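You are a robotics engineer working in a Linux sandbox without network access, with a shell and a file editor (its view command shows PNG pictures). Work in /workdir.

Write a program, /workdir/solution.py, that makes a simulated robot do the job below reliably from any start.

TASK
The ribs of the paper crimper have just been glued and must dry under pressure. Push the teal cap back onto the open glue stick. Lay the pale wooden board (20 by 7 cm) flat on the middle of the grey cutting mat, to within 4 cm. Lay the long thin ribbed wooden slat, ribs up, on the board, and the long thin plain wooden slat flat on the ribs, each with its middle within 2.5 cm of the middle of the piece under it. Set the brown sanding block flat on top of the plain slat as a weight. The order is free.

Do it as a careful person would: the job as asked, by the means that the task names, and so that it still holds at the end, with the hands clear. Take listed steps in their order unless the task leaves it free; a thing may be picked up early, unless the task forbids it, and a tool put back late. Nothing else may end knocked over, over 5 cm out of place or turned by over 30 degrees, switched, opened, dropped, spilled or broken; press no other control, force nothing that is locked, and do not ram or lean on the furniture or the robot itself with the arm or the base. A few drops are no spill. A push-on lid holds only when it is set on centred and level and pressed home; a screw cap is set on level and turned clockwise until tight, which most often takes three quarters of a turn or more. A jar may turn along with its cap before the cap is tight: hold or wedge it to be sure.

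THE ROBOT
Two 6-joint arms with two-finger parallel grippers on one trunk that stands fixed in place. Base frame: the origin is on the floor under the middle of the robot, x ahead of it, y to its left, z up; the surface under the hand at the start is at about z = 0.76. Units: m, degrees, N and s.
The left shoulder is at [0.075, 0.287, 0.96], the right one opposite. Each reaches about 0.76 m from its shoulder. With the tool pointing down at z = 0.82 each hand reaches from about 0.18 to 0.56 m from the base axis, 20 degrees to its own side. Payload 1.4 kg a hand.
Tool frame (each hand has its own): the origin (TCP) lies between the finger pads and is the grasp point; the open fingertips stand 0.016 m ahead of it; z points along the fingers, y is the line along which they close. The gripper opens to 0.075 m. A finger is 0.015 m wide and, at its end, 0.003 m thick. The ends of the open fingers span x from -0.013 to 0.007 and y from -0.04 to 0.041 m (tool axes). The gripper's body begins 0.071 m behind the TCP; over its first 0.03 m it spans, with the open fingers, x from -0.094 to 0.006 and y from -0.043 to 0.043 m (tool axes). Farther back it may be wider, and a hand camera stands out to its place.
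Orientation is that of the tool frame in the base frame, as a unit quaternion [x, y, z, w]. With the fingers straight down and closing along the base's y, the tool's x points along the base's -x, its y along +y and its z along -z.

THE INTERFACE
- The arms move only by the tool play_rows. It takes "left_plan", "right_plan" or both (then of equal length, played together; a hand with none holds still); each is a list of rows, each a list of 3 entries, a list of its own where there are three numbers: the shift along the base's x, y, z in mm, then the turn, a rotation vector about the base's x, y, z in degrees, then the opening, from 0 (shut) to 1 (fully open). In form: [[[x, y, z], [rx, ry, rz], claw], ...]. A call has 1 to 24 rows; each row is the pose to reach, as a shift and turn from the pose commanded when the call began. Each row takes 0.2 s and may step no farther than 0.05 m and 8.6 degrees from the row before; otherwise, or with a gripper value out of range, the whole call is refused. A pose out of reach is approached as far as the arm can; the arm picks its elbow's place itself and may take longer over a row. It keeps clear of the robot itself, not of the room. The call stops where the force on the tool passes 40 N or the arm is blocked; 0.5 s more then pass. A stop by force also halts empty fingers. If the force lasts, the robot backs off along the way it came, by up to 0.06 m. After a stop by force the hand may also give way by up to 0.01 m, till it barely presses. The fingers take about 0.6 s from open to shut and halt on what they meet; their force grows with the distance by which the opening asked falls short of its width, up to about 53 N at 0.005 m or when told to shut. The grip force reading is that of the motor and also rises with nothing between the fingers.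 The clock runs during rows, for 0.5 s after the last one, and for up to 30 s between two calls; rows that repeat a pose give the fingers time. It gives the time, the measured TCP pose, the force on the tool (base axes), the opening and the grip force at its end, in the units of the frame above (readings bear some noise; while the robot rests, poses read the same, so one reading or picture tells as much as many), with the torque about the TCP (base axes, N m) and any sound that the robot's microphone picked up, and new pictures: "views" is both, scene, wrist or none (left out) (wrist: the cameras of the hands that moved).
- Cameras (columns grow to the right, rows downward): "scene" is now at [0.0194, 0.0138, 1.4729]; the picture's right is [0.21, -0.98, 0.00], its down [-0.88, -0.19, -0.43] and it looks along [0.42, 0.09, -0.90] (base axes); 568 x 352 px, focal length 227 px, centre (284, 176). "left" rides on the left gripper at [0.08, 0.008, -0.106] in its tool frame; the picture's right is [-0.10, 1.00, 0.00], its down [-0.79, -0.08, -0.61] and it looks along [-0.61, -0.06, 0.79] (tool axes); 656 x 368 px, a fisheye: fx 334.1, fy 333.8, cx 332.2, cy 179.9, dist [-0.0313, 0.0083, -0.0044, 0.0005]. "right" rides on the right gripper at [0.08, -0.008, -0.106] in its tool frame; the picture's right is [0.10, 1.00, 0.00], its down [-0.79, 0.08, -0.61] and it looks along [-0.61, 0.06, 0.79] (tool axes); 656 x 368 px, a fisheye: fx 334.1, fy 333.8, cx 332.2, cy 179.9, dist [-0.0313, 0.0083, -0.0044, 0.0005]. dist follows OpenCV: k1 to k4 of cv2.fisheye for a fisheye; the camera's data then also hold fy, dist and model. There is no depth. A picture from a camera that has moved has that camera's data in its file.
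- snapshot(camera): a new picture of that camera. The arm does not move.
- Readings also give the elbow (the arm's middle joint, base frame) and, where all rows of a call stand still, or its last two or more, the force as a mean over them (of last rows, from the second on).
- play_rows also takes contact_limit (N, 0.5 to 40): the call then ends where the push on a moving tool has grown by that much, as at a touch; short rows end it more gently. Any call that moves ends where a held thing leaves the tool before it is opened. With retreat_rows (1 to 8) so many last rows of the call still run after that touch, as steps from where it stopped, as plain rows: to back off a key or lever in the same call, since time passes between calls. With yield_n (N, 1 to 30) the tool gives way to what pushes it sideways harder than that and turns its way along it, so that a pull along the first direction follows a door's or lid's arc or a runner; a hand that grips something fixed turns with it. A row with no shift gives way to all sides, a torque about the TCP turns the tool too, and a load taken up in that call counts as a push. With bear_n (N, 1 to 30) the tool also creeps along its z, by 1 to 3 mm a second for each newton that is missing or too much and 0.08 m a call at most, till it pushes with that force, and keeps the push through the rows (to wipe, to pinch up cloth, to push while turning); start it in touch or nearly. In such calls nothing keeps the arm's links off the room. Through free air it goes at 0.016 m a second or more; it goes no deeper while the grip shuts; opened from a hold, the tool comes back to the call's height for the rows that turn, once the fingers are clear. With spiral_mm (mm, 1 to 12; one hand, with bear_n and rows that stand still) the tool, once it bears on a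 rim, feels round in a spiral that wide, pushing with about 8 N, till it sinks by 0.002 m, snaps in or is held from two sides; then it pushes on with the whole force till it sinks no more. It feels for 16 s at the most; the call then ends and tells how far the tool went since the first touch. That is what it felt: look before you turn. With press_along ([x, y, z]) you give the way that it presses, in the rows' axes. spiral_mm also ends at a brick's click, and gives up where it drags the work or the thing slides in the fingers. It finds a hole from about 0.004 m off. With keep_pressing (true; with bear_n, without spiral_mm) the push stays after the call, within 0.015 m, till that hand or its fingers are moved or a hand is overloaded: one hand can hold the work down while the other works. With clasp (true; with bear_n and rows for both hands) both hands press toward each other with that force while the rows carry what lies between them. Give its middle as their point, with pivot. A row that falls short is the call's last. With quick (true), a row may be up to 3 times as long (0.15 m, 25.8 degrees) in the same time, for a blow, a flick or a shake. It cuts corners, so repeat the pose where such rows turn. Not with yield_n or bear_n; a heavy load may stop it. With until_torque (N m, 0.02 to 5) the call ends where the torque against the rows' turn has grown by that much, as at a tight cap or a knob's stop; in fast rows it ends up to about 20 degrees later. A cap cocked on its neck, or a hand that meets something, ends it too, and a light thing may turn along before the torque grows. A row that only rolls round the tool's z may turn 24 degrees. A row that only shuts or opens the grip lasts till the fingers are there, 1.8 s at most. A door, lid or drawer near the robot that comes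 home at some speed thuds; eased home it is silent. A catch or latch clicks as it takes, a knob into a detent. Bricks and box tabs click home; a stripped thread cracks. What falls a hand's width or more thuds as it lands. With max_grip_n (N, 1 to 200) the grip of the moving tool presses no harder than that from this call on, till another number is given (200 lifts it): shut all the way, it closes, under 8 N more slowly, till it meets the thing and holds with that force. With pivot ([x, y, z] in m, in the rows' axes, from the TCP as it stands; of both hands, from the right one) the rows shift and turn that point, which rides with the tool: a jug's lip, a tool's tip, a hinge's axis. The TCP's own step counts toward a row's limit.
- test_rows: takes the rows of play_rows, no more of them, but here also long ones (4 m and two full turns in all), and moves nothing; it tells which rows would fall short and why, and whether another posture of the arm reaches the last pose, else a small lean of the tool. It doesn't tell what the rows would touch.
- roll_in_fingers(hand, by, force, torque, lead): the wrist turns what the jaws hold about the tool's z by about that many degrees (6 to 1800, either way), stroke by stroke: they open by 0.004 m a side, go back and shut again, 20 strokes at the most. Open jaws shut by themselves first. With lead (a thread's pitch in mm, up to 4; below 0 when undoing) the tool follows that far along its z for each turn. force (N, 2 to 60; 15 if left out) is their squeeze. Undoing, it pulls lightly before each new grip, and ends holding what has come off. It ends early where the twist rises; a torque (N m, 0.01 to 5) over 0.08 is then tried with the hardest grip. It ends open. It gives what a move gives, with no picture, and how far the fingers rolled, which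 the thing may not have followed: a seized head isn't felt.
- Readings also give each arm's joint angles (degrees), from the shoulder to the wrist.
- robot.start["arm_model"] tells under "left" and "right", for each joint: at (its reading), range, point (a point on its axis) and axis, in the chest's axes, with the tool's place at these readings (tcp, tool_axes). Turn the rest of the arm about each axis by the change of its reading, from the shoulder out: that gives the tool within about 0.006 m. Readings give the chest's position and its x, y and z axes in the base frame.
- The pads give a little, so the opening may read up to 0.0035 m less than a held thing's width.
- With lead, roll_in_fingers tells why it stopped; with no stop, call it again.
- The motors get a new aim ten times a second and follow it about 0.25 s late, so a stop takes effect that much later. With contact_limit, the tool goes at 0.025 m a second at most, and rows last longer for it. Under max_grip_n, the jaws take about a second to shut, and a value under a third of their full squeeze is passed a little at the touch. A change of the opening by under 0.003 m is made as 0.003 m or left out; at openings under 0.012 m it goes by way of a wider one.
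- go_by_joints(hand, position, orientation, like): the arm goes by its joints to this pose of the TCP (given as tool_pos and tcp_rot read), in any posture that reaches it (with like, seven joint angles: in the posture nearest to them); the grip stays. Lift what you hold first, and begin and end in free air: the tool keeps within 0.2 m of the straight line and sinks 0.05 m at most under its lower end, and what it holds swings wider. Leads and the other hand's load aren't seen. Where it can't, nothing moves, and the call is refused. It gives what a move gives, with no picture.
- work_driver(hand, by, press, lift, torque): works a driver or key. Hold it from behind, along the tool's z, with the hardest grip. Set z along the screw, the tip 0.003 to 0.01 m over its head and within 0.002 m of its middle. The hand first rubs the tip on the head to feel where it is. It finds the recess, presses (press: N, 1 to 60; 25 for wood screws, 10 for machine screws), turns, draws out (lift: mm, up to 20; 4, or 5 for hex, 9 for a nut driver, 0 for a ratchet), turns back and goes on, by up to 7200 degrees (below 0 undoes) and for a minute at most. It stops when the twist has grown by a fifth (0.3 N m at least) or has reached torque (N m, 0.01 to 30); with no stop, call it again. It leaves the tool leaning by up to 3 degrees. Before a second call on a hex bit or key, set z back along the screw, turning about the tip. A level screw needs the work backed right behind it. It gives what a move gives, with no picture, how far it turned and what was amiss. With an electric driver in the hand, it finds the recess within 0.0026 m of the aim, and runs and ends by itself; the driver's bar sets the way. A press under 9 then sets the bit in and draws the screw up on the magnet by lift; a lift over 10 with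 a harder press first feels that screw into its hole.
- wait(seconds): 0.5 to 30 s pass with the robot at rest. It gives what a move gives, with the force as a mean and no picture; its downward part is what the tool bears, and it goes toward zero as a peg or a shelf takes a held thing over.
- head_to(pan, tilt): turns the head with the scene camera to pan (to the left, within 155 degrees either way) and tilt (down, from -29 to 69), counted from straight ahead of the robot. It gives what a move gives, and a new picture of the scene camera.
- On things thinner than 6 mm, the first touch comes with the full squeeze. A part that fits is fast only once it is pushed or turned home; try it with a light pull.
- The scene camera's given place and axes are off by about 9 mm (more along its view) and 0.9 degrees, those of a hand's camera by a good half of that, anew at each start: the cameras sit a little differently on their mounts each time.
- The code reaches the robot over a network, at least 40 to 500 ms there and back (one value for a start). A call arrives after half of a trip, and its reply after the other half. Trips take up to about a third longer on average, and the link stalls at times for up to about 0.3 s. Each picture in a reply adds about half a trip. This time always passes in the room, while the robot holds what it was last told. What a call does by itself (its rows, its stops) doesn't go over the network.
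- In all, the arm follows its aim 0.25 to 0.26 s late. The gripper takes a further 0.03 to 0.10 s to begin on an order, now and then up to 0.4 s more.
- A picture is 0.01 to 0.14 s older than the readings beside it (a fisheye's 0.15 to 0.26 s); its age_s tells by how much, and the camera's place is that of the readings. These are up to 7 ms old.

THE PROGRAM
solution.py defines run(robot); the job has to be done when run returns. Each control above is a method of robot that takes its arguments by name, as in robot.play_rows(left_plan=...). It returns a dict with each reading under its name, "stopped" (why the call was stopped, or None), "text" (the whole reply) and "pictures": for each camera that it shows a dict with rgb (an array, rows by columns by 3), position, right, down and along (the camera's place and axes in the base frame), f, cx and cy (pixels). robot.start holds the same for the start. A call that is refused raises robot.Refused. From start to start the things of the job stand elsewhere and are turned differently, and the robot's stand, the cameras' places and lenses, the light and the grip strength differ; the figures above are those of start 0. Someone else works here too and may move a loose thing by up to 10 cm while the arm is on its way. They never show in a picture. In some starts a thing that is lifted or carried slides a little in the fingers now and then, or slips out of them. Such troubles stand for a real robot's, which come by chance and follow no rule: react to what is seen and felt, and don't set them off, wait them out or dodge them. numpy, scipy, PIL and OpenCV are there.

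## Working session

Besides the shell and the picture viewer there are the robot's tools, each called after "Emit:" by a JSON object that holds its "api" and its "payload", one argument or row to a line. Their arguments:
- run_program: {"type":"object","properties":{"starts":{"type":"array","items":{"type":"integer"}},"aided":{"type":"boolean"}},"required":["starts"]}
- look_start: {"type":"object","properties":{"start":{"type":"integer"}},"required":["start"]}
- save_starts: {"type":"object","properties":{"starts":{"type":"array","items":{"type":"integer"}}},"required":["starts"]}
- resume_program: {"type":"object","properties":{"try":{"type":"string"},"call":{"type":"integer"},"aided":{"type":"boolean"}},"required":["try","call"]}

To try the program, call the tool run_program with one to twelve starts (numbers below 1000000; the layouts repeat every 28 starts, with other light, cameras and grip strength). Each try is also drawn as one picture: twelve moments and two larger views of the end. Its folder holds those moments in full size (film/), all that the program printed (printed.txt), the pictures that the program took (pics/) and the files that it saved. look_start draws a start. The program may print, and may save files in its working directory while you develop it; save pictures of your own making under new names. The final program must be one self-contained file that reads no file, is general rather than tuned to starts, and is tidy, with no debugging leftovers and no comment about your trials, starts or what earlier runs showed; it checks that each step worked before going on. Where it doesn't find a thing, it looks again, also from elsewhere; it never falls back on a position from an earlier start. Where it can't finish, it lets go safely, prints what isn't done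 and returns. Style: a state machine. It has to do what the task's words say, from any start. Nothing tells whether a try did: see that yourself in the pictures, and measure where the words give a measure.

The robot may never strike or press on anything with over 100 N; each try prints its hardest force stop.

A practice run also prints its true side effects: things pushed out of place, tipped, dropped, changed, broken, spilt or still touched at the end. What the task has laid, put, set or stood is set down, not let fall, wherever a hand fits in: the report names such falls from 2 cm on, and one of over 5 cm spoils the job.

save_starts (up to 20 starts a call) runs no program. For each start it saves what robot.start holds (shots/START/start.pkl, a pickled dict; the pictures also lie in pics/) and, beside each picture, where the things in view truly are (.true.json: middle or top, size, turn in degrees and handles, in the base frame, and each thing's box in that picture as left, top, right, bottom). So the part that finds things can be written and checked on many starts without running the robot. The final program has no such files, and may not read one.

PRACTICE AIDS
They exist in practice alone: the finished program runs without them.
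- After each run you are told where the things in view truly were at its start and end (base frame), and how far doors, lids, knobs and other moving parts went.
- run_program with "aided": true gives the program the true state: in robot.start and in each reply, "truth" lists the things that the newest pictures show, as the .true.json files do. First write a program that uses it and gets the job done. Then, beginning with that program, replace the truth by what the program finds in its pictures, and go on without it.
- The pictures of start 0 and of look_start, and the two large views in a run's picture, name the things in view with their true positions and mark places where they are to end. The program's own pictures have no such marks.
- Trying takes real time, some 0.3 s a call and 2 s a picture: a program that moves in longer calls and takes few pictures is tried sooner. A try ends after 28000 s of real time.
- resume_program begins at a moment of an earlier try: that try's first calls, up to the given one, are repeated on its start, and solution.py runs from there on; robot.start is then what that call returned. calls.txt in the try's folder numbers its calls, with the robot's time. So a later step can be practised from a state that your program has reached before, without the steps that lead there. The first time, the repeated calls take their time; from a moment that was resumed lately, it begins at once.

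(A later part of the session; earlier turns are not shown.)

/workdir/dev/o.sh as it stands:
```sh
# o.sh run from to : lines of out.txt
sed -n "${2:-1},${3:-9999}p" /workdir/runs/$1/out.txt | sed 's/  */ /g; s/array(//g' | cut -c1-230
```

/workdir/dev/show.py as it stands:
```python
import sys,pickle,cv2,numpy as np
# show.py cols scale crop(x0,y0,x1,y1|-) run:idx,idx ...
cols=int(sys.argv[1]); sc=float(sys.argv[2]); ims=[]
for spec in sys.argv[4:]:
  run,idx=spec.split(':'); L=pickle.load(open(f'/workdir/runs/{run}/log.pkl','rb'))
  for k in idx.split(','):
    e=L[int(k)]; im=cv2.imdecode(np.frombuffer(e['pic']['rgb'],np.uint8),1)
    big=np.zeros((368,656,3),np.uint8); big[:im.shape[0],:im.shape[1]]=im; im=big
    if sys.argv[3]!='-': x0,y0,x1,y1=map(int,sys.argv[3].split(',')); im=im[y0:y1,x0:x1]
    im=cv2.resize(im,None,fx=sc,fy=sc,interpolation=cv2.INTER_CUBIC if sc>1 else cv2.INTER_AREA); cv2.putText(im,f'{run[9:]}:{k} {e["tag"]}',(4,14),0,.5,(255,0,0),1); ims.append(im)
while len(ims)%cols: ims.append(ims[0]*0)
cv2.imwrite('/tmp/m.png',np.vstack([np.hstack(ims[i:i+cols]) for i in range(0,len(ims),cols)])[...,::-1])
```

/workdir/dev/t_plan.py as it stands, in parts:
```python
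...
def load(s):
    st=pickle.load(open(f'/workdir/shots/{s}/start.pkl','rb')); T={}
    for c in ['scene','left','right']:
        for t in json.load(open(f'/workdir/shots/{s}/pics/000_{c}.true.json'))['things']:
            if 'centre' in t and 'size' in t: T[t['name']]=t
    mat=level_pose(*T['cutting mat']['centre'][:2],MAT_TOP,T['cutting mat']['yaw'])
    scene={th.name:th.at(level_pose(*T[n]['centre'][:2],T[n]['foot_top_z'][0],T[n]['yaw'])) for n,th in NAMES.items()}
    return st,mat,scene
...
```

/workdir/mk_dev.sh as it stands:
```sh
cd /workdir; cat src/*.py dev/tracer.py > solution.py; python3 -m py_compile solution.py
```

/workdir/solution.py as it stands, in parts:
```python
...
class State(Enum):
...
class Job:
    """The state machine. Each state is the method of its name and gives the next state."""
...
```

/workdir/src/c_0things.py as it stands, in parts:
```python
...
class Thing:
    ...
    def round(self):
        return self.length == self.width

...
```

Emit:
{"api": "run_program", "payload": {
  "starts": [125,126,127,128,129,130,131,132,133,134,135,136]
}}

```text
start 125: the program ran to its end; ended at 634 s after 317 calls; force stops 0; side effects: none; picture: runs/033_start125/film.png
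truly, at the start (base frame, m): glue stick middle [0.349, 0.069, 0.806], turned -72.0 degrees; scrap board middle [0.388, -0.141, 0.768], turned -15.0 degrees; cutting mat top [0.446, 0.019, 0.762], turned -45.0 degrees; three-rib crimper slat middle [0.704, -0.146, 0.762], turned 45.0 degrees; spare slat middle [0.245, 0.104, 0.762], turned 45.0 degrees; sanding block middle [0.469, 0.088, 0.777], turned 142.0 degrees; glue stick cap middle [0.262, -0.021, 0.774], turned -45.0 degrees; cutting mat middle [0.446, 0.019, 0.761], turned -45.0 degrees; ballpoint pen middle [0.629, -0.371, 0.768], turned -144.0 degrees
truly, at the end (base frame, m): glue stick middle [0.349, 0.069, 0.806], turned -73.0 degrees; scrap board middle [0.446, 0.019, 0.768], turned 30.0 degrees; three-rib crimper slat middle [0.443, 0.018, 0.776], turned 30.0 degrees; spare slat middle [0.444, 0.019, 0.78], turned -150.0 degrees; sanding block middle [0.444, 0.015, 0.797], turned -151.0 degrees; pen button middle [0.576, -0.41, 0.767], slid to -0.0 (shut 0.0, open 0.005); glue stick cap middle [0.349, 0.069, 0.844], turned -108.0 degrees; finished prop bag middle [0.601, 0.53, 0.783]
truly, parts that move: pen button slides from 0 (shut) to 5 (open) mm: -0 at the start, -0 to -0 on the way, -0 at the end; spring clamp arm turns from 0 (shut) to 36 (open) degrees: -0 at the start, -0 to -0 on the way, -0 at the end; spring clamp arm turns from 0 (shut) to 36 (open) degrees: -0 at the start, -0 to -0 on the way, -0 at the end; spring clamp arm turns from 0 (shut) to 36 (open) degrees: -0 at the start, -0 to -0 on the way, -0 at the end
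GRASP: the ribbed slat is not held: the fingers are 0 mm apart
CARRY: there is no way to carry the ribbed slat
Done: the cap is on, and the board, both slats and the block are stacked on the mat.

start 126: the program ran to its end; ended at 452 s after 248 calls; force stops 0; side effects: none; picture: runs/033_start126/film.png
truly, at the start (base frame, m): glue stick middle [0.415, 0.029, 0.806], turned -59.0 degrees; scrap board middle [0.494, -0.153, 0.768], turned -112.0 degrees; cutting mat top [0.517, 0.019, 0.762], turned -45.0 degrees; three-rib crimper slat middle [0.772, -0.161, 0.762], turned 45.0 degrees; spare slat middle [0.43, 0.228, 0.762], turned 45.0 degrees; sanding block middle [0.602, 0.157, 0.777], turned 83.0 degrees; glue stick cap middle [0.332, -0.021, 0.774], turned -45.0 degrees; cutting mat middle [0.517, 0.019, 0.761], turned -45.0 degrees; ballpoint pen middle [0.7, -0.371, 0.768], turned -144.0 degrees
truly, at the end (base frame, m): glue stick middle [0.415, 0.029, 0.806], turned -59.0 degrees; scrap board middle [0.527, 0.01, 0.768], turned -159.0 degrees; three-rib crimper slat middle [0.525, 0.01, 0.776], turned 21.0 degrees; spare slat middle [0.524, 0.01, 0.78], turned 21.0 degrees; sanding block middle [0.526, 0.008, 0.797], turned -160.0 degrees; glue stick cap middle [0.415, 0.029, 0.844], turned -106.0 degrees
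truly, parts that move: pen button slides from 0 (shut) to 5 (open) mm: -0 at the start, -0 to -0 on the way, -0 at the end; spring clamp arm turns from 0 (shut) to 36 (open) degrees: -0 at the start, -0 to -0 on the way, -0 at the end; spring clamp arm turns from 0 (shut) to 36 (open) degrees: -0 at the start, -0 to -0 on the way, -0 at the end; spring clamp arm turns from 0 (shut) to 36 (open) degrees: -0 at the start, -0 to -0 on the way, -0 at the end
Done: the cap is on, and the board, both slats and the block are stacked on the mat.

start 127: the program ran to its end; ended at 1078 s after 454 calls; force stops 0; side effects: none; picture: runs/033_start127/film.png
truly, at the start (base frame, m): glue stick middle [0.449, 0.151, 0.806], turned 60.0 degrees; scrap board middle [0.507, -0.051, 0.768], turned -148.0 degrees; cutting mat top [0.517, 0.019, 0.762], turned -45.0 degrees; three-rib crimper slat middle [0.739, -0.04, 0.762], turned 45.0 degrees; spare slat middle [0.392, 0.202, 0.762], turned 45.0 degrees; sanding block middle [0.591, 0.169, 0.777], turned 145.0 degrees; glue stick cap middle [0.332, -0.021, 0.774], turned -45.0 degrees; cutting mat middle [0.517, 0.019, 0.761], turned -45.0 degrees
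truly, at the end (base frame, m): glue stick middle [0.452, 0.128, 0.806], turned 57.0 degrees; scrap board middle [0.513, 0.017, 0.768], turned -179.0 degrees; cutting mat top [0.517, 0.019, 0.762], turned -45.0 degrees; three-rib crimper slat middle [0.515, 0.016, 0.776], turned 0.0 degrees; spare slat middle [0.515, 0.015, 0.78], turned 0.0 degrees; sanding block middle [0.512, 0.016, 0.797], turned -180.0 degrees; glue stick cap middle [0.452, 0.128, 0.844], turned -44.0 degrees
truly, parts that move: pen button slides from 0 (shut) to 5 (open) mm: -0 at the start, -0 to -0 on the way, -0 at the end; spring clamp arm turns from 0 (shut) to 36 (open) degrees: -0 at the start, -0 to -0 on the way, -0 at the end; spring clamp arm turns from 0 (shut) to 36 (open) degrees: -0 at the start, -0 to -0 on the way, -0 at the end; spring clamp arm turns from 0 (shut) to 36 (open) degrees: -0 at the start, -0 to -0 on the way, -0 at the end
CARRY: the glue stick has been moved
CARRY: the glue stick has been moved
PRESS_CAP: the hand finds nothing to rest on
PRESS_CAP: the hand finds nothing to rest on
GRASP: the cap is not held: the fingers are 0 mm apart
Done: the cap is on, and the board, both slats and the block are stacked on the mat.

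start 128: the program ran to its end; ended at 227 s after 84 calls; force stops 0; side effects: none; picture: runs/033_start128/film.png
truly, at the start (base frame, m): glue stick middle [0.47, -0.025, 0.806], turned 40.0 degrees; scrap board middle [0.51, -0.166, 0.768], turned 33.0 degrees; cutting mat top [0.517, -0.052, 0.762], turned -45.0 degrees; three-rib crimper slat middle [0.707, -0.151, 0.762], turned 45.0 degrees; spare slat middle [0.354, 0.139, 0.762], turned 45.0 degrees; sanding block middle [0.503, 0.082, 0.777], turned 144.0 degrees; glue stick cap middle [0.332, -0.092, 0.774], turned -45.0 degrees; cutting mat middle [0.517, -0.052, 0.761], turned -45.0 degrees
truly, at the end (base frame, m): glue stick middle [0.469, -0.025, 0.806], turned 40.0 degrees; scrap board middle [0.534, -0.07, 0.768], turned 20.0 degrees; cutting mat top [0.517, -0.052, 0.762], turned -45.0 degrees; three-rib crimper slat middle [0.707, -0.151, 0.762], turned 45.0 degrees; spare slat middle [0.354, 0.139, 0.762], turned 45.0 degrees; sanding block middle [0.503, 0.082, 0.777], turned 144.0 degrees; cutting mat middle [0.517, -0.052, 0.761], turned -45.0 degrees; glue stick cap middle [0.469, -0.025, 0.844], turned 3.0 degrees; ballpoint pen middle [0.7, -0.441, 0.768], turned -144.0 degrees; spring clamp middle [0.877, 0.199, 0.773], turned -131.0 degrees; spring clamp middle [0.944, 0.097, 0.773], turned -133.0 degrees
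truly, parts that move: pen button slides from 0 (shut) to 5 (open) mm: -0 at the start, -0 to -0 on the way, -0 at the end; spring clamp arm turns from 0 (shut) to 36 (open) degrees: -0 at the start, -0 to -0 on the way, -0 at the end; spring clamp arm turns from 0 (shut) to 36 (open) degrees: -0 at the start, -0 to -0 on the way, -0 at the end
RELEASE: the right hand finds no way
SURVEY: the right hand finds no way
SURVEY: the right hand finds no way
SURVEY: the right hand finds no way
SURVEY: the right hand finds no way
SURVEY: the right hand finds no way
SURVEY: the right hand finds no way
SURVEY: the right hand finds no way
SURVEY: the right hand finds no way
SURVEY: the right hand finds no way
SURVEY: the right hand finds no way
SURVEY: the right hand finds no way
SURVEY: the right hand finds no way
SURVEY: the right hand finds no way
SURVEY: the right hand finds no way
Not done: the ribbed slat is not in its place; the plain slat is not in its place; the sanding block is not in its place

start 129: the program ran to its end; ended at 426 s after 225 calls; force stops 0; side effects: none; picture: runs/033_start129/film.png
truly, at the start (base frame, m): glue stick middle [0.399, -0.004, 0.806], turned 69.0 degrees; scrap board middle [0.506, -0.175, 0.768], turned 81.0 degrees; cutting mat top [0.482, -0.088, 0.762], turned -45.0 degrees; three-rib crimper slat middle [0.663, -0.356, 0.762], turned 45.0 degrees; spare slat middle [0.298, 0.026, 0.762], turned 45.0 degrees; sanding block middle [0.505, 0.064, 0.777], turned 106.0 degrees; glue stick cap middle [0.297, -0.127, 0.774], turned -45.0 degrees; cutting mat middle [0.482, -0.088, 0.761], turned -45.0 degrees; finished prop bag middle [0.637, 0.424, 0.783]
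truly, at the end (base frame, m): glue stick middle [0.399, -0.004, 0.806], turned 69.0 degrees; scrap board middle [0.48, -0.113, 0.768], turned -9.0 degrees; cutting mat top [0.482, -0.088, 0.762], turned -45.0 degrees; three-rib crimper slat middle [0.48, -0.112, 0.776], turned -9.0 degrees; spare slat middle [0.48, -0.112, 0.78], turned -9.0 degrees; sanding block middle [0.479, -0.113, 0.797], turned 171.0 degrees; glue stick cap middle [0.399, -0.004, 0.844], turned 15.0 degrees; cutting mat middle [0.482, -0.088, 0.761], turned -45.0 degrees
truly, parts that move: pen button slides from 0 (shut) to 5 (open) mm: -0 at the start, -0 to -0 on the way, -0 at the end; spring clamp arm turns from 0 (shut) to 36 (open) degrees: -0 at the start, -0 to -0 on the way, -0 at the end; spring clamp arm turns from 0 (shut) to 36 (open) degrees: -0 at the start, -0 to -0 on the way, -0 at the end; spring clamp arm turns from 0 (shut) to 36 (open) degrees: -0 at the start, -0 to -0 on the way, -0 at the end
Done: the cap is on, and the board, both slats and the block are stacked on the mat.

start 130: the program ran to its end; ended at 443 s after 242 calls; force stops 0; side effects: none; picture: runs/033_start130/film.png
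truly, at the start (base frame, m): glue stick middle [0.365, -0.133, 0.806], turned 143.0 degrees; scrap board middle [0.474, -0.162, 0.768], turned 61.0 degrees; cutting mat top [0.482, -0.017, 0.762], turned -45.0 degrees; three-rib crimper slat middle [0.598, -0.275, 0.762], turned 45.0 degrees; spare slat middle [0.312, 0.153, 0.762], turned 45.0 degrees; sanding block middle [0.487, 0.012, 0.777], turned 45.0 degrees; glue stick cap middle [0.297, -0.057, 0.774], turned -45.0 degrees; cutting mat middle [0.482, -0.017, 0.761], turned -45.0 degrees
truly, at the end (base frame, m): glue stick middle [0.365, -0.133, 0.806], turned 143.0 degrees; scrap board middle [0.48, -0.016, 0.768], turned 11.0 degrees; three-rib crimper slat middle [0.479, -0.015, 0.776], turned 11.0 degrees; spare slat middle [0.477, -0.016, 0.78], turned 11.0 degrees; sanding block middle [0.476, -0.015, 0.797], turned 11.0 degrees; glue stick cap middle [0.365, -0.133, 0.844], turned -59.0 degrees
truly, parts that move: pen button slides from 0 (shut) to 5 (open) mm: -0 at the start, -0 to -0 on the way, -0 at the end; spring clamp arm turns from 0 (shut) to 36 (open) degrees: -0 at the start, -0 to -0 on the way, -0 at the end; spring clamp arm turns from 0 (shut) to 36 (open) degrees: -0 at the start, -0 to -0 on the way, -0 at the end; spring clamp arm turns from 0 (shut) to 36 (open) degrees: -0 at the start, -0 to -0 on the way, -0 at the end
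Done: the cap is on, and the board, both slats and the block are stacked on the mat.

start 131: the program ran to its end; ended at 478 s after 260 calls; force stops 0; side effects: none; picture: runs/033_start131/film.png
truly, at the start (base frame, m): glue stick middle [0.429, 0.032, 0.806], turned 13.0 degrees; scrap board middle [0.471, -0.089, 0.768], turned 83.0 degrees; cutting mat top [0.482, -0.017, 0.762], turned -45.0 degrees; three-rib crimper slat middle [0.66, -0.308, 0.762], turned 45.0 degrees; spare slat middle [0.363, 0.177, 0.762], turned 45.0 degrees; sanding block middle [0.542, 0.138, 0.777], turned 39.0 degrees; glue stick cap middle [0.297, -0.057, 0.774], turned -45.0 degrees; cutting mat middle [0.482, -0.017, 0.761], turned -45.0 degrees; finished prop bag middle [0.637, 0.495, 0.783]
truly, at the end (base frame, m): glue stick middle [0.429, 0.032, 0.806], turned 13.0 degrees; scrap board middle [0.492, -0.025, 0.768], turned 1.0 degrees; three-rib crimper slat middle [0.49, -0.025, 0.776], turned 1.0 degrees; spare slat middle [0.489, -0.026, 0.78], turned 1.0 degrees; sanding block middle [0.49, -0.025, 0.797], turned 1.0 degrees; glue stick cap middle [0.429, 0.032, 0.844], turned -30.0 degrees; pen button middle [0.612, -0.445, 0.767], slid to -0.0 (shut 0.0, open 0.005)
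truly, parts that move: pen button slides from 0 (shut) to 5 (open) mm: -0 at the start, -0 to -0 on the way, -0 at the end; spring clamp arm turns from 0 (shut) to 36 (open) degrees: -0 at the start, -0 to -0 on the way, -0 at the end; spring clamp arm turns from 0 (shut) to 36 (open) degrees: -0 at the start, -0 to -0 on the way, -0 at the end; spring clamp arm turns from 0 (shut) to 36 (open) degrees: -0 at the start, -0 to -0 on the way, -0 at the end
Done: the cap is on, and the board, both slats and the block are stacked on the mat.

start 132: the program ran to its end; ended at 400 s after 212 calls; force stops 0; side effects: none; picture: runs/033_start132/film.png
truly, at the start (base frame, m): glue stick middle [0.359, 0.035, 0.806], turned 52.0 degrees; scrap board middle [0.415, -0.085, 0.768], turned 164.0 degrees; cutting mat top [0.479, -0.002, 0.762], turned -90.0 degrees; three-rib crimper slat middle [0.542, -0.309, 0.762], turned 0.0 degrees; spare slat middle [0.388, 0.274, 0.762], turned 0.0 degrees; sanding block middle [0.573, 0.077, 0.777], turned 113.0 degrees; glue stick cap middle [0.32, 0.1, 0.774], turned -90.0 degrees; cutting mat middle [0.479, -0.002, 0.761], turned -90.0 degrees; pen button middle [0.268, -0.397, 0.767], slid to -0.0 (shut 0.0, open 0.005); ballpoint pen middle [0.333, -0.407, 0.768], turned 171.0 degrees
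truly, at the end (base frame, m): glue stick middle [0.36, 0.035, 0.806], turned 52.0 degrees; scrap board middle [0.479, -0.002, 0.768], turned 129.0 degrees; cutting mat top [0.479, -0.002, 0.762], turned -90.0 degrees; three-rib crimper slat middle [0.479, -0.003, 0.776], turned -51.0 degrees; spare slat middle [0.478, -0.003, 0.78], turned -51.0 degrees; sanding block middle [0.477, -0.001, 0.797], turned 129.0 degrees; pen button middle [0.268, -0.397, 0.767], slid to -0.0 (shut 0.0, open 0.005); ballpoint pen middle [0.333, -0.407, 0.768], turned 171.0 degrees; pink bag print middle [0.437, -0.551, 0.771], its own corners [[0.257, -0.733, 0.76], [0.671, -0.653, 0.76], [0.616, -0.369, 0.76], [0.202, -0.449, 0.76]], 100% lying open; glue stick cap middle [0.36, 0.035, 0.844], turned -91.0 degrees
truly, parts that move: pen button slides from 0 (shut) to 5 (open) mm: -0 at the start, -0 to -0 on the way, -0 at the end; spring clamp arm turns from 0 (shut) to 36 (open) degrees: -0 at the start, -0 to -0 on the way, -0 at the end; spring clamp arm turns from 0 (shut) to 36 (open) degrees: -0 at the start, -0 to -0 on the way, -0 at the end; spring clamp arm turns from 0 (shut) to 36 (open) degrees: -0 at the start, -0 to -0 on the way, -0 at the end
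Done: the cap is on, and the board, both slats and the block are stacked on the mat.

start 133: the program ran to its end; ended at 556 s after 266 calls; force stops 0; side effects: none; picture: runs/033_start133/film.png
truly, at the start (base frame, m): glue stick middle [0.49, 0.066, 0.806], turned -94.0 degrees; scrap board middle [0.458, -0.156, 0.768], turned -2.0 degrees; cutting mat top [0.517, 0.019, 0.762], turned -45.0 degrees; three-rib crimper slat middle [0.73, -0.042, 0.762], turned 45.0 degrees; spare slat middle [0.373, 0.265, 0.762], turned 45.0 degrees; sanding block middle [0.588, 0.063, 0.777], turned -138.0 degrees; glue stick cap middle [0.332, -0.021, 0.774], turned -45.0 degrees; cutting mat middle [0.517, 0.019, 0.761], turned -45.0 degrees
truly, at the end (base frame, m): glue stick middle [0.49, 0.066, 0.806], turned -94.0 degrees; scrap board middle [0.515, -0.009, 0.768], turned 51.0 degrees; cutting mat top [0.517, 0.019, 0.762], turned -45.0 degrees; three-rib crimper slat middle [0.515, -0.008, 0.776], turned 51.0 degrees; spare slat middle [0.517, -0.007, 0.78], turned 51.0 degrees; sanding block middle [0.515, -0.009, 0.797], turned -129.0 degrees
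truly, parts that move: pen button slides from 0 (shut) to 5 (open) mm: -0 at the start, -0 to -0 on the way, -0 at the end; spring clamp arm turns from 0 (shut) to 36 (open) degrees: -0 at the start, -0 to -0 on the way, -0 at the end; spring clamp arm turns from 0 (shut) to 36 (open) degrees: -0 at the start, -0 to -0 on the way, -0 at the end; spring clamp arm turns from 0 (shut) to 36 (open) degrees: -0 at the start, -0 to -0 on the way, -0 at the end
Done: the cap is on, and the board, both slats and the block are stacked on the mat.

start 134: the program ran to its end; ended at 3288 s after 1103 calls; force stops 0; side effects: none; picture: runs/033_start134/film.png
truly, at the start (base frame, m): glue stick middle [0.367, 0.04, 0.806], turned 39.0 degrees; scrap board middle [0.422, -0.132, 0.768], turned -9.0 degrees; cutting mat top [0.482, -0.017, 0.762], turned -45.0 degrees; three-rib crimper slat middle [0.727, -0.1, 0.762], turned 45.0 degrees; spare slat middle [0.371, 0.202, 0.762], turned 45.0 degrees; sanding block middle [0.459, 0.117, 0.777], turned -15.0 degrees; glue stick cap middle [0.297, -0.057, 0.774], turned -45.0 degrees; cutting mat middle [0.482, -0.017, 0.761], turned -45.0 degrees
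truly, at the end (base frame, m): glue stick middle [0.367, 0.04, 0.806], turned 40.0 degrees; scrap board middle [0.481, -0.017, 0.768], turned 20.0 degrees; cutting mat top [0.482, -0.017, 0.762], turned -45.0 degrees; three-rib crimper slat middle [0.482, -0.02, 0.776], turned 23.0 degrees; spare slat middle [0.477, -0.014, 0.78], turned 20.0 degrees; sanding block middle [0.459, 0.117, 0.777], turned -15.0 degrees; glue stick cap middle [0.367, 0.04, 0.844], turned -108.0 degrees
truly, parts that move: pen button slides from 0 (shut) to 5 (open) mm: -0 at the start, -0 to -0 on the way, -0 at the end; spring clamp arm turns from 0 (shut) to 36 (open) degrees: -0 at the start, -0 to -0 on the way, -0 at the end; spring clamp arm turns from 0 (shut) to 36 (open) degrees: -0 at the start, -0 to -0 on the way, -0 at the end; spring clamp arm turns from 0 (shut) to 36 (open) degrees: -0 at the start, -0 to -0 on the way, -0 at the end
SEARCH: not found: ribbed slat
SEARCH: not found: ribbed slat
SEARCH: not found: ribbed slat
SEARCH: not found: ribbed slat
SEARCH: not found: ribbed slat
SEARCH: not found: ribbed slat
SEARCH: not found: ribbed slat
SEARCH: not found: ribbed slat
SEARCH: not found: ribbed slat
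SEARCH: not found: ribbed slat
SEARCH: not found: ribbed slat
SEARCH: not found: ribbed slat
SEARCH: not found: ribbed slat
SEARCH: not found: ribbed slat
SEARCH: not found: ribbed slat
Not done: the plain slat is not in its place; the sanding block is not in its place

start 135: the program ran to its end; ended at 733 s after 373 calls; force stops 0; side effects: none; picture: runs/033_start135/film.png
truly, at the start (base frame, m): glue stick middle [0.242, -0.045, 0.806], turned -30.0 degrees; scrap board middle [0.549, -0.113, 0.768], turned 49.0 degrees; cutting mat top [0.482, -0.017, 0.762], turned -45.0 degrees; three-rib crimper slat middle [0.665, -0.264, 0.762], turned 45.0 degrees; spare slat middle [0.269, 0.12, 0.762], turned 45.0 degrees; sanding block middle [0.53, 0.108, 0.777], turned -77.0 degrees; glue stick cap middle [0.297, -0.057, 0.774], turned -45.0 degrees; cutting mat middle [0.482, -0.017, 0.761], turned -45.0 degrees; ballpoint pen middle [0.665, -0.406, 0.768], turned -144.0 degrees
truly, at the end (base frame, m): glue stick middle [0.239, -0.044, 0.806], turned -30.0 degrees; scrap board middle [0.482, -0.016, 0.768], turned 1.0 degrees; cutting mat top [0.482, -0.017, 0.762], turned -45.0 degrees; three-rib crimper slat middle [0.482, -0.015, 0.776], turned 1.0 degrees; spare slat middle [0.481, -0.013, 0.78], turned -179.0 degrees; sanding block middle [0.479, -0.015, 0.797], turned 0.0 degrees; glue stick cap middle [0.239, -0.044, 0.844], turned 15.0 degrees
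truly, parts that move: pen button slides from 0 (shut) to 5 (open) mm: -0 at the start, -0 to -0 on the way, -0 at the end; spring clamp arm turns from 0 (shut) to 36 (open) degrees: -0 at the start, -0 to -0 on the way, -0 at the end; spring clamp arm turns from 0 (shut) to 36 (open) degrees: -0 at the start, -0 to -0 on the way, -0 at the end; spring clamp arm turns from 0 (shut) to 36 (open) degrees: -0 at the start, -0 to -0 on the way, -0 at the end
CARRY: the right arm was stopped: stopped in row 8 (right hand): the held thing left the tool; the commanded pose is now the measured one
GRASP: the right arm was stopped: stopped in row 4 (right hand): the held thing left the tool; the commanded pose is now the measured one
Done: the cap is on, and the board, both slats and the block are stacked on the mat.

start 136: the program ran to its end; ended at 386 s after 206 calls; force stops 0; side effects: none; picture: runs/033_start136/film.png
truly, at the start (base frame, m): glue stick middle [0.303, 0.073, 0.806], turned 106.0 degrees; scrap board middle [0.452, -0.104, 0.768], turned -86.0 degrees; cutting mat top [0.446, 0.019, 0.762], turned -45.0 degrees; three-rib crimper slat middle [0.581, -0.194, 0.762], turned 45.0 degrees; spare slat middle [0.38, 0.231, 0.762], turned 45.0 degrees; sanding block middle [0.431, 0.099, 0.777], turned -144.0 degrees; glue stick cap middle [0.262, -0.021, 0.774], turned -45.0 degrees; cutting mat middle [0.446, 0.019, 0.761], turned -45.0 degrees; ballpoint pen middle [0.629, -0.371, 0.768], turned -144.0 degrees
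truly, at the end (base frame, m): glue stick middle [0.304, 0.073, 0.806], turned 106.0 degrees; scrap board middle [0.446, 0.004, 0.768], turned -160.0 degrees; three-rib crimper slat middle [0.444, 0.003, 0.776], turned 20.0 degrees; spare slat middle [0.445, 0.003, 0.78], turned 20.0 degrees; sanding block middle [0.443, 0.004, 0.797], turned -160.0 degrees; glue stick cap middle [0.304, 0.073, 0.844], turned -105.0 degrees; pen button middle [0.576, -0.41, 0.767], slid to -0.0 (shut 0.0, open 0.005); finished prop bag middle [0.601, 0.53, 0.783]
truly, parts that move: pen button slides from 0 (shut) to 5 (open) mm: -0 at the start, -0 to -0 on the way, -0 at the end; spring clamp arm turns from 0 (shut) to 36 (open) degrees: -0 at the start, -0 to -0 on the way, -0 at the end; spring clamp arm turns from 0 (shut) to 36 (open) degrees: -0 at the start, -0 to -0 on the way, -0 at the end; spring clamp arm turns from 0 (shut) to 36 (open) degrees: -0 at the start, -0 to -0 on the way, -0 at the end
Done: the cap is on, and the board, both slats and the block are stacked on the mat.
```

```bash
cd /workdir && cp solution.py old/final_033.py && cat >> dev/tracer.py <<'E'
_recover=Job.recover
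def _rec(self):
    if self.setbacks>=2 and not self.transfer and getattr(self,'idle',0)>=1: return State.GIVE_UP
    self.idle=0 if self.transfer else getattr(self,'idle',0)+1
    return _recover(self)
Job.recover=_rec
E
sh mk_dev.sh
```

```text
(no output)
```

Emit:
{"api": "run_program", "payload": {
  "starts": [125,127,128,134,135],
  "aided": true
}}

```text
start 125: the program ran to its end; ended at 569 s after 273 calls; force stops 0; side effects: none; picture: runs/034_start125/film.png
truly, at the start (base frame, m): glue stick middle [0.349, 0.069, 0.806], turned -72.0 degrees; scrap board middle [0.388, -0.141, 0.768], turned -15.0 degrees; cutting mat top [0.446, 0.019, 0.762], turned -45.0 degrees; three-rib crimper slat middle [0.704, -0.146, 0.762], turned 45.0 degrees; spare slat middle [0.245, 0.104, 0.762], turned 45.0 degrees; sanding block middle [0.469, 0.088, 0.777], turned 142.0 degrees; glue stick cap middle [0.262, -0.021, 0.774], turned -45.0 degrees; cutting mat middle [0.446, 0.019, 0.761], turned -45.0 degrees; ballpoint pen middle [0.629, -0.371, 0.768], turned -144.0 degrees
truly, at the end (base frame, m): glue stick middle [0.349, 0.069, 0.806], turned -72.0 degrees; scrap board middle [0.447, 0.019, 0.768], turned 30.0 degrees; three-rib crimper slat middle [0.446, 0.019, 0.776], turned 30.0 degrees; spare slat middle [0.447, 0.019, 0.78], turned -150.0 degrees; sanding block middle [0.444, 0.019, 0.797], turned -150.0 degrees; pen button middle [0.576, -0.41, 0.767], slid to -0.0 (shut 0.0, open 0.005); glue stick cap middle [0.349, 0.069, 0.844], turned -106.0 degrees; finished prop bag middle [0.601, 0.53, 0.783]
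truly, parts that move: pen button slides from 0 (shut) to 5 (open) mm: -0 at the start, -0 to -0 on the way, -0 at the end; spring clamp arm turns from 0 (shut) to 36 (open) degrees: -0 at the start, -0 to -0 on the way, -0 at the end; spring clamp arm turns from 0 (shut) to 36 (open) degrees: -0 at the start, -0 to -0 on the way, -0 at the end; spring clamp arm turns from 0 (shut) to 36 (open) degrees: -0 at the start, -0 to -0 on the way, -0 at the end
Done: the cap is on, and the board, both slats and the block are stacked on the mat.

start 127: the program ran to its end; ended at 481 s after 212 calls; force stops 0; side effects: none; picture: runs/034_start127/film.png
truly, at the start (base frame, m): glue stick middle [0.449, 0.151, 0.806], turned 60.0 degrees; scrap board middle [0.507, -0.051, 0.768], turned -148.0 degrees; cutting mat top [0.517, 0.019, 0.762], turned -45.0 degrees; three-rib crimper slat middle [0.739, -0.04, 0.762], turned 45.0 degrees; spare slat middle [0.392, 0.202, 0.762], turned 45.0 degrees; sanding block middle [0.591, 0.169, 0.777], turned 145.0 degrees; glue stick cap middle [0.332, -0.021, 0.774], turned -45.0 degrees; cutting mat middle [0.517, 0.019, 0.761], turned -45.0 degrees
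truly, at the end (base frame, m): glue stick middle [0.449, 0.151, 0.806], turned 60.0 degrees; scrap board middle [0.517, 0.02, 0.768], turned -169.0 degrees; three-rib crimper slat middle [0.517, 0.02, 0.776], turned 10.0 degrees; spare slat middle [0.518, 0.02, 0.78], turned 10.0 degrees; sanding block middle [0.516, 0.021, 0.797], turned -170.0 degrees; glue stick cap middle [0.449, 0.151, 0.844], turned -49.0 degrees
truly, parts that move: pen button slides from 0 (shut) to 5 (open) mm: -0 at the start, -0 to -0 on the way, -0 at the end; spring clamp arm turns from 0 (shut) to 36 (open) degrees: -0 at the start, -0 to -0 on the way, -0 at the end; spring clamp arm turns from 0 (shut) to 36 (open) degrees: -0 at the start, -0 to -0 on the way, -0 at the end; spring clamp arm turns from 0 (shut) to 36 (open) degrees: -0 at the start, -0 to -0 on the way, -0 at the end
Done: the cap is on, and the board, both slats and the block are stacked on the mat.

start 128: the program ran to its end; ended at 665 s after 277 calls; force stops 0; side effects: none; picture: runs/034_start128/film.png
truly, at the start (base frame, m): glue stick middle [0.47, -0.025, 0.806], turned 40.0 degrees; scrap board middle [0.51, -0.166, 0.768], turned 33.0 degrees; cutting mat top [0.517, -0.052, 0.762], turned -45.0 degrees; three-rib crimper slat middle [0.707, -0.151, 0.762], turned 45.0 degrees; spare slat middle [0.354, 0.139, 0.762], turned 45.0 degrees; sanding block middle [0.503, 0.082, 0.777], turned 144.0 degrees; glue stick cap middle [0.332, -0.092, 0.774], turned -45.0 degrees; cutting mat middle [0.517, -0.052, 0.761], turned -45.0 degrees
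truly, at the end (base frame, m): glue stick middle [0.469, -0.026, 0.806], turned 40.0 degrees; scrap board middle [0.536, -0.069, 0.768], turned 19.0 degrees; cutting mat top [0.517, -0.052, 0.762], turned -45.0 degrees; three-rib crimper slat middle [0.534, -0.07, 0.776], turned 19.0 degrees; spare slat middle [0.532, -0.072, 0.78], turned 19.0 degrees; sanding block middle [0.532, -0.074, 0.797], turned -161.0 degrees; glue stick cap middle [0.469, -0.026, 0.844], turned 0.0 degrees
truly, parts that move: pen button slides from 0 (shut) to 5 (open) mm: -0 at the start, -0 to -0 on the way, -0 at the end; spring clamp arm turns from 0 (shut) to 36 (open) degrees: -0 at the start, -0 to -0 on the way, -0 at the end; spring clamp arm turns from 0 (shut) to 36 (open) degrees: -0 at the start, -0 to -0 on the way, -0 at the end; spring clamp arm turns from 0 (shut) to 36 (open) degrees: -0 at the start, -0 to -0 on the way, -0 at the end
CARRY: the right arm was stopped: stopped in row 10 (right hand): the held thing left the tool; the commanded pose is now the measured one
Done: the cap is on, and the board, both slats and the block are stacked on the mat.

start 134: the program ran to its end; ended at 866 s after 329 calls; force stops 0; side effects: none; picture: runs/034_start134/film.png
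truly, at the start (base frame, m): glue stick middle [0.367, 0.04, 0.806], turned 39.0 degrees; scrap board middle [0.422, -0.132, 0.768], turned -9.0 degrees; cutting mat top [0.482, -0.017, 0.762], turned -45.0 degrees; three-rib crimper slat middle [0.727, -0.1, 0.762], turned 45.0 degrees; spare slat middle [0.371, 0.202, 0.762], turned 45.0 degrees; sanding block middle [0.459, 0.117, 0.777], turned -15.0 degrees; glue stick cap middle [0.297, -0.057, 0.774], turned -45.0 degrees; cutting mat middle [0.482, -0.017, 0.761], turned -45.0 degrees
truly, at the end (base frame, m): glue stick middle [0.367, 0.04, 0.806], turned 40.0 degrees; scrap board middle [0.486, -0.027, 0.768], turned 20.0 degrees; cutting mat top [0.482, -0.017, 0.762], turned -45.0 degrees; three-rib crimper slat middle [0.491, -0.034, 0.776], turned 22.0 degrees; spare slat middle [0.481, -0.016, 0.776], turned 22.0 degrees; sanding block middle [0.459, 0.117, 0.777], turned -15.0 degrees; glue stick cap middle [0.367, 0.04, 0.844], turned -108.0 degrees
truly, parts that move: pen button slides from 0 (shut) to 5 (open) mm: -0 at the start, -0 to -0 on the way, -0 at the end; spring clamp arm turns from 0 (shut) to 36 (open) degrees: -0 at the start, -0 to -0 on the way, -0 at the end; spring clamp arm turns from 0 (shut) to 36 (open) degrees: -0 at the start, -0 to -0 on the way, -0 at the end; spring clamp arm turns from 0 (shut) to 36 (open) degrees: -0 at the start, -0 to -0 on the way, -0 at the end
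GRASP: the plain slat is not held: the fingers are 2 mm apart
SEARCH: not found: plain slat
SEARCH: not found: plain slat
Not done: the plain slat is not in its place; the sanding block is not in its place

start 135: the program ran to its end; ended at 439 s after 217 calls; force stops 0; side effects: none; picture: runs/034_start135/film.png
truly, at the start (base frame, m): glue stick middle [0.242, -0.045, 0.806], turned -30.0 degrees; scrap board middle [0.549, -0.113, 0.768], turned 49.0 degrees; cutting mat top [0.482, -0.017, 0.762], turned -45.0 degrees; three-rib crimper slat middle [0.665, -0.264, 0.762], turned 45.0 degrees; spare slat middle [0.269, 0.12, 0.762], turned 45.0 degrees; sanding block middle [0.53, 0.108, 0.777], turned -77.0 degrees; glue stick cap middle [0.297, -0.057, 0.774], turned -45.0 degrees; cutting mat middle [0.482, -0.017, 0.761], turned -45.0 degrees; ballpoint pen middle [0.665, -0.406, 0.768], turned -144.0 degrees
truly, at the end (base frame, m): glue stick middle [0.242, -0.045, 0.806], turned -30.0 degrees; scrap board middle [0.481, -0.017, 0.768], turned -9.0 degrees; cutting mat top [0.482, -0.017, 0.762], turned -45.0 degrees; three-rib crimper slat middle [0.481, -0.018, 0.776], turned -9.0 degrees; spare slat middle [0.483, -0.018, 0.78], turned 171.0 degrees; sanding block middle [0.481, -0.017, 0.797], turned -10.0 degrees; glue stick cap middle [0.242, -0.045, 0.844], turned 15.0 degrees
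truly, parts that move: pen button slides from 0 (shut) to 5 (open) mm: -0 at the start, -0 to -0 on the way, -0 at the end; spring clamp arm turns from 0 (shut) to 36 (open) degrees: -0 at the start, -0 to -0 on the way, -0 at the end; spring clamp arm turns from 0 (shut) to 36 (open) degrees: -0 at the start, -0 to -0 on the way, -0 at the end; spring clamp arm turns from 0 (shut) to 36 (open) degrees: -0 at the start, -0 to -0 on the way, -0 at the end
Done: the cap is on, and the board, both slats and the block are stacked on the mat.
```

```bash
cd /workdir && n=$(grep -n '^== ribbed' runs/034_start134/out.txt | head -1 | cut -d: -f1); sh dev/o.sh 034_start134 $n $((n+48)) | cut -c1-190
```

```text
== ribbed slat right tilt 45 lean 0 off -82 cost 3.5 [ 0.732 -0.1 0.76 ] 47 -> [ 0.488 -0.021 0.774] 20 7s t=205 call 93
 look 20 r appro 311/311 j2.9 ~ribbed11 *ribbed[ 0.6 -0.7 0.5 0. 0. ] 
 look 21 r appro 174/175 j1.5 *ribbed[ 0.6 -0.7 0.5 -0.1 0. ] 
 touch [ 0.9 -0.3 -0.5] aim depth -11.4 F [-0.3 0.8 2.2]
 look 22 r grasp 117/121 j0.7 *ribbed[1.9 0.2 0.9 0.1 1. ] op18.2 
 look 23 r carry 101/101 j2.2 *ribbed[ 0.1 -0.4 -0.1 0. 1. ] op18.2 
 look 24 r carry 172/172 j1.0 *ribbed[ 0.4 -1.3 0.7 0.2 1. ] op18.2 
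 look 25 r carry 321/321 j0.6 *ribbed[-0. -0.7 0.4 0.2 1. ] op18.2 
 look 26 r set_d 305/305 j0.3 *ribbed[ 0.4 -0.4 0.5 0.1 0. ] op18.2 
 touch [-0.1 -0.9 4.5] tips 4.2 F [-2.6 -1.7 0.9]
 look 27 r relea 307/307 j0.7 *ribbed[-0. -0.8 0.5 0.1 0. ] 
 look 28 r relea 291/308 j1.5 *ribbed[-0. -0.6 0.5 0.1 0. ] 
 placed (target-true) [-0. -1.5 0.5 0. 0. ]
== plain slat left tilt 20 lean 0 off -4 cost 0.4 [0.379 0.197 0.76 ] -135 -> [ 0.488 -0.02 0.779] -160 10s t=276 call 129
 look 29 l appro 268/274 j1.2 *plain [-0.6 -0.8 -0.5 0. 0. ] 
 look 30 l appro 135/136 j2.7 *plain [-0.1 -0.9 -0.5 -0.1 0. ] 
 touch [-0.2 1.1 -0.2] aim depth -7.9 F [-2. 1.1 5.3]
 look 31 l grasp 128/129 j0.4 *plain [ 0.3 -1.3 -0.7 0.1 1. ] op18.2 
 look 32 l carry 86/87 j2.7 *plain [ 0.4 -0.9 -1.1 0.2 1. ] op18.2 
 look 33 l carry 51/61 j1.4 *plain [ 0.6 -0.8 -0.6 0.1 1. ] op18.2 
 look 34 l carry 94/94 j2.2 *plain [ 0.4 -0.2 -0.9 -0.4 1. ] op18.2 
 look 35 l carry 164/166 j0.8 *plain [ 0.7 0. -1. 0. 1. ] op18.2 
 look 36 l carry 265/265 j1.5 *plain [ 0.6 -0.1 -1.3 -0.1 1. ] op18.2 
 look 37 l set_d 266/266 j1.4 *plain [ 1. -0.8 -2. -0.1 1. ] op18.2 
 touch [-0.9 1.8 0. ] tips 1.6 F [-3. 1.9 -0.2]
 look 38 l relea 270/270 j1.4 *plain [ 3.4 -8.3 2.5 -0.9 15. ] ribbed[-0. 7. 0. -1. 0.] 
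 look 39 l relea 336/350 j0.6 ~plain 11 *plain [-1.9 -0.9 2.5 -0.3 15. ] ~ribbed10 
 placed (target-true) [ 3.4 -8.3 2.5 -0.9 15. ]
== plain slat right tilt 14 lean 0 off -18 cost 0.1 [ 0.48 -0.015 0.779] -159 -> [ 0.491 -0.027 0.779] -159 4s t=381 call 180
 look 40 r appro 280/294 j0.3 *plain [-1.9 -0.9 -2.5 -0.3 15. ] 
 look 41 r appro 242/249 j0.5 *plain [-1.9 -0.9 -2.5 -0.3 15. ] 
 touch [ 0.5 -0. 3.9] aim depth -16.1 F [-3.1 -1.9 6.2]
!! grasp Trouble('the plain slat is not held: the fingers are 2 mm apart') call 196
 look 42 s surve board[-2. 11. 0. 0. 0.] plain [-6. 9. -1. -1. 0.] ribbed[-3. 13. 0. -1. 0.] ['plain slat']
 look 43 s surve board[-2. 11. 0. 0. 0.] plain [-6. 9. -1. -1. 0.] ribbed[-3. 13. 0. -1. 0.] ['plain slat']
 look 44 s surve board[-2. 11. 0. 0. 0.] plain [-6. 9. -1. -1. 0.] ribbed[-3. 13. 0. -1. 0.] ['plain slat']
 look 45 s surve board[-2. 11. 0. 0. 0.] plain [-6. 9. -1. -1. 0.] ribbed[-3. 13. 0. -1. 0.] ['plain slat']
 look 46 s surve board[-2. 11. 0. 0. 0.] plain [-6. 9. -1. -1. 0.] ribbed[-3. 13. 0. -1. 0.] ['plain slat']
 look 47 l searc 301/327 j2.0 ~board11 plain [-6. 9. -1. -1. 0.] ~ribbed15 ['plain slat']
 look 48 r searc 291/307 j0.7 plain [-6. 9. -1. -1. 0.] ['plain slat']
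 look 49 l searc 305/314 j1.5 plain [-6. 9. -1. -1. 0.] ['plain slat']
 look 50 r searc 272/279 j0.6 plain [-6. 9. -1. -1. 0.] ['plain slat']
 look 51 l searc 312/322 j1.5 plain [-6. 9. -1. -1. 0.] ['plain slat']
 look 52 r searc 232/233 j2.8 plain [-6. 9. -1. -1. 0.] ['plain slat']
 look 53 l searc 198/209 j1.4 plain [-6. 9. -1. -1. 0.] ['plain slat']
 look 54 l searc 246/246 j1.6 plain [-6. 9. -1. -1. 0.] ['plain slat']
 look 55 l searc 295/295 j0.7 plain [-6. 9. -1. -1. 0.] ['plain slat']
 look 56 l searc 159/165 j0.7 plain [-6. 9. -1. -1. 0.] ['plain slat']
 look 57 r searc 267/284 j0.8 plain [-6. 9. -1. -1. 0.] ['plain slat']
```

```bash
cd /workdir && python3 - <<'E'
import pickle,numpy as np
np.set_printoptions(precision=4,suppress=True,linewidth=200)
L=pickle.load(open('runs/034_start134/log.pkl','rb'))
for k in range(30,39):
    e=L[k]; print(k,e['call'],e['tool'][0],e['joints'].round(1),e['held'][1] if e['held'] else None,[(n[:6],t['centre'],t['foot_top_z'],t.get('tilt')) for n,t in e['T'].items() if n[:5] in('spare',)])
E
sed -n 165,178p runs/034_start134/calls.txt | tr '\n' ';'; python3 dev/show.py 2 1 - 034_start134:37,38
```

```text
30 138 [0.3751 0.1928 0.8167] [ 20.4  19.4 120.6  32.5 107.5  62.7] None [('spare ', [0.371, 0.202, 0.762], [0.76, 0.763], 0)]
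31 147 [0.3739 0.196  0.792 ] [ 20.1  22.6 123.1  26.9 107.7  62.7] [ 0.0047 -0.      0.0179] [('spare ', [0.368, 0.204, 0.776], [0.774, 0.778], 1)]
32 150 [0.4489 0.2026 0.8319] [ 15.2  30.8  99.3  42.9 107.5  63.1] [0.0047 0.0002 0.0181] [('spare ', [0.443, 0.21, 0.816], [0.813, 0.818], 1)]
33 155 [0.5374 0.2184 0.8327] [ 10.7  48.8  68.3  55.9 108.2  64.4] [0.0046 0.0001 0.0185] [('spare ', [0.531, 0.226, 0.816], [0.814, 0.818], 1)]
34 158 [0.5412 0.1598 0.8266] [ 17.4  53.3  61.4  57.6 107.4  62.4] [0.0046 0.     0.0188] [('spare ', [0.536, 0.167, 0.81], [0.808, 0.813], 1)]
35 161 [0.5146 0.0749 0.8327] [ 27.7  54.2  58.1  59.2 107.   60. ] [ 0.0046 -0.      0.0191] [('spare ', [0.51, 0.081, 0.816], [0.814, 0.818], 1)]
36 164 [ 0.4812 -0.0213  0.8197] [ 38.7  61.9  46.6  62.  106.1  55.8] [ 0.0046 -0.0001  0.0193] [('spare ', [0.477, -0.016, 0.803], [0.801, 0.806], 1)]
37 167 [ 0.4829 -0.0223  0.808 ] [ 38.4  62.6  47.7  59.8 106.   55.7] [ 0.0046 -0.0001  0.0194] [('spare ', [0.478, -0.017, 0.792], [0.789, 0.794], 1)]
38 176 [ 0.4796 -0.0189  0.8358] [ 38.1  62.2  42.1  67.  105.7  55.7] None [('spare ', [0.474, -0.01, 0.778], [0.774, 0.782], 15)]
165 356.6 s play_rows;166 357.9 s wait;167 358.1 s snapshot;168 360.8 s play_rows;169 362.2 s play_rows;170 363.5 s play_rows;171 364.9 s play_rows;172 366.5 s play_rows;173 368.4 s play_rows;174 370.8 s play_rows;175 372.0 s wait;176 372.3 s snapshot;177 377.1 s play_rows;178 379.6 s play_rows;
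```

View /tmp/m.png

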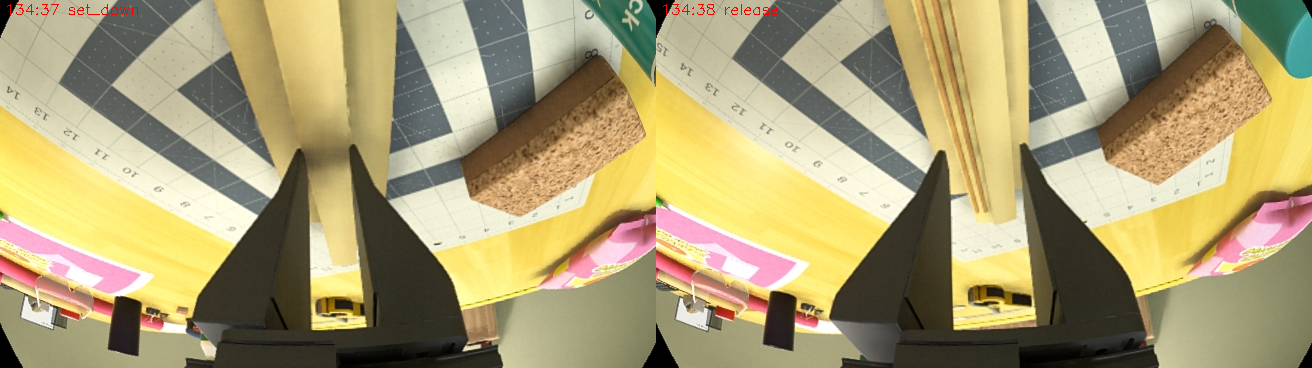

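```bash
cd /workdir && cat runs/029_start108/printed.txt | cut -c1-60; grep '^==' runs/034_start128/out.txt | sed 's/  */ /g' | cut -c1-130 | head -4; ls runs/033_start128/pics | tail -22 | grep json | tr '\n' ' '; cat runs/033_start128/pics/$(ls runs/033_start128/pics | grep 'right.json' | tail -1) | tr -d ' \n' | cut -c1-400; echo; sed -n 60,84p runs/033_start128/calls.txt | awk '{printf "%s ",$4}'
```

```text
start None None None [('scrap', [0.446, 0.007, 0.768], -159.
0.021 None None None [('scrap', [0.446, 0.007, 0.768], -159.
0.025 None None None [('scrap', [0.446, 0.007, 0.768], -159.
0.029 None None None [('scrap', [0.446, 0.007, 0.768], -159.
0.038 None None None [('scrap', [0.445, 0.009, 0.768], -159.
== cap right tilt 14 lean 0 off -3 cost 0.1 [ 0.34 -0.103 0.762] -44 -> [ 0.476 -0.034 0.832] 0 7s t=42 call 11
== board right tilt 14 lean 0 off 13 cost 0.9 [ 0.518 -0.175 0.762] 33 -> [ 0.543 -0.08 0.762] 20 85s t=151 call 60
== ribbed slat right tilt 25 lean 0 off -109 cost 2.3 [ 0.715 -0.158 0.76 ] 45 -> [ 0.543 -0.079 0.774] 20 3s t=237 call 88
== plain slat right tilt 20 lean 0 off 25 cost 0.5 [0.359 0.128 0.76 ] -134 -> [ 0.542 -0.079 0.779] -160 3s t=312 call 125
044_right.json 049_right.json 053_right.json 070_right.json 077_right.json 081_right.json 086_right.json 093_right.json 096_right.json 100_right.json 108_right.json {"position":[0.4432,-0.0997,0.9009],"right":[-0.4392,0.8975,-0.0401],"down":[0.5613,0.309,0.7678],"along":[0.7015,0.3147,-0.6395],"f":334.1,"cx":332.2,"cy":179.9,"fy":333.8,"dist":[-0.0313,0.0083,-0.0044,0.0005],"model":"fisheye","age_s":0.179}

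wait snapshot play_rows play_rows wait snapshot play_rows play_rows play_rows play_rows wait snapshot play_rows wait snapshot play_rows wait snapshot play_rows play_rows play_rows play_rows wait wait snapshot 
```

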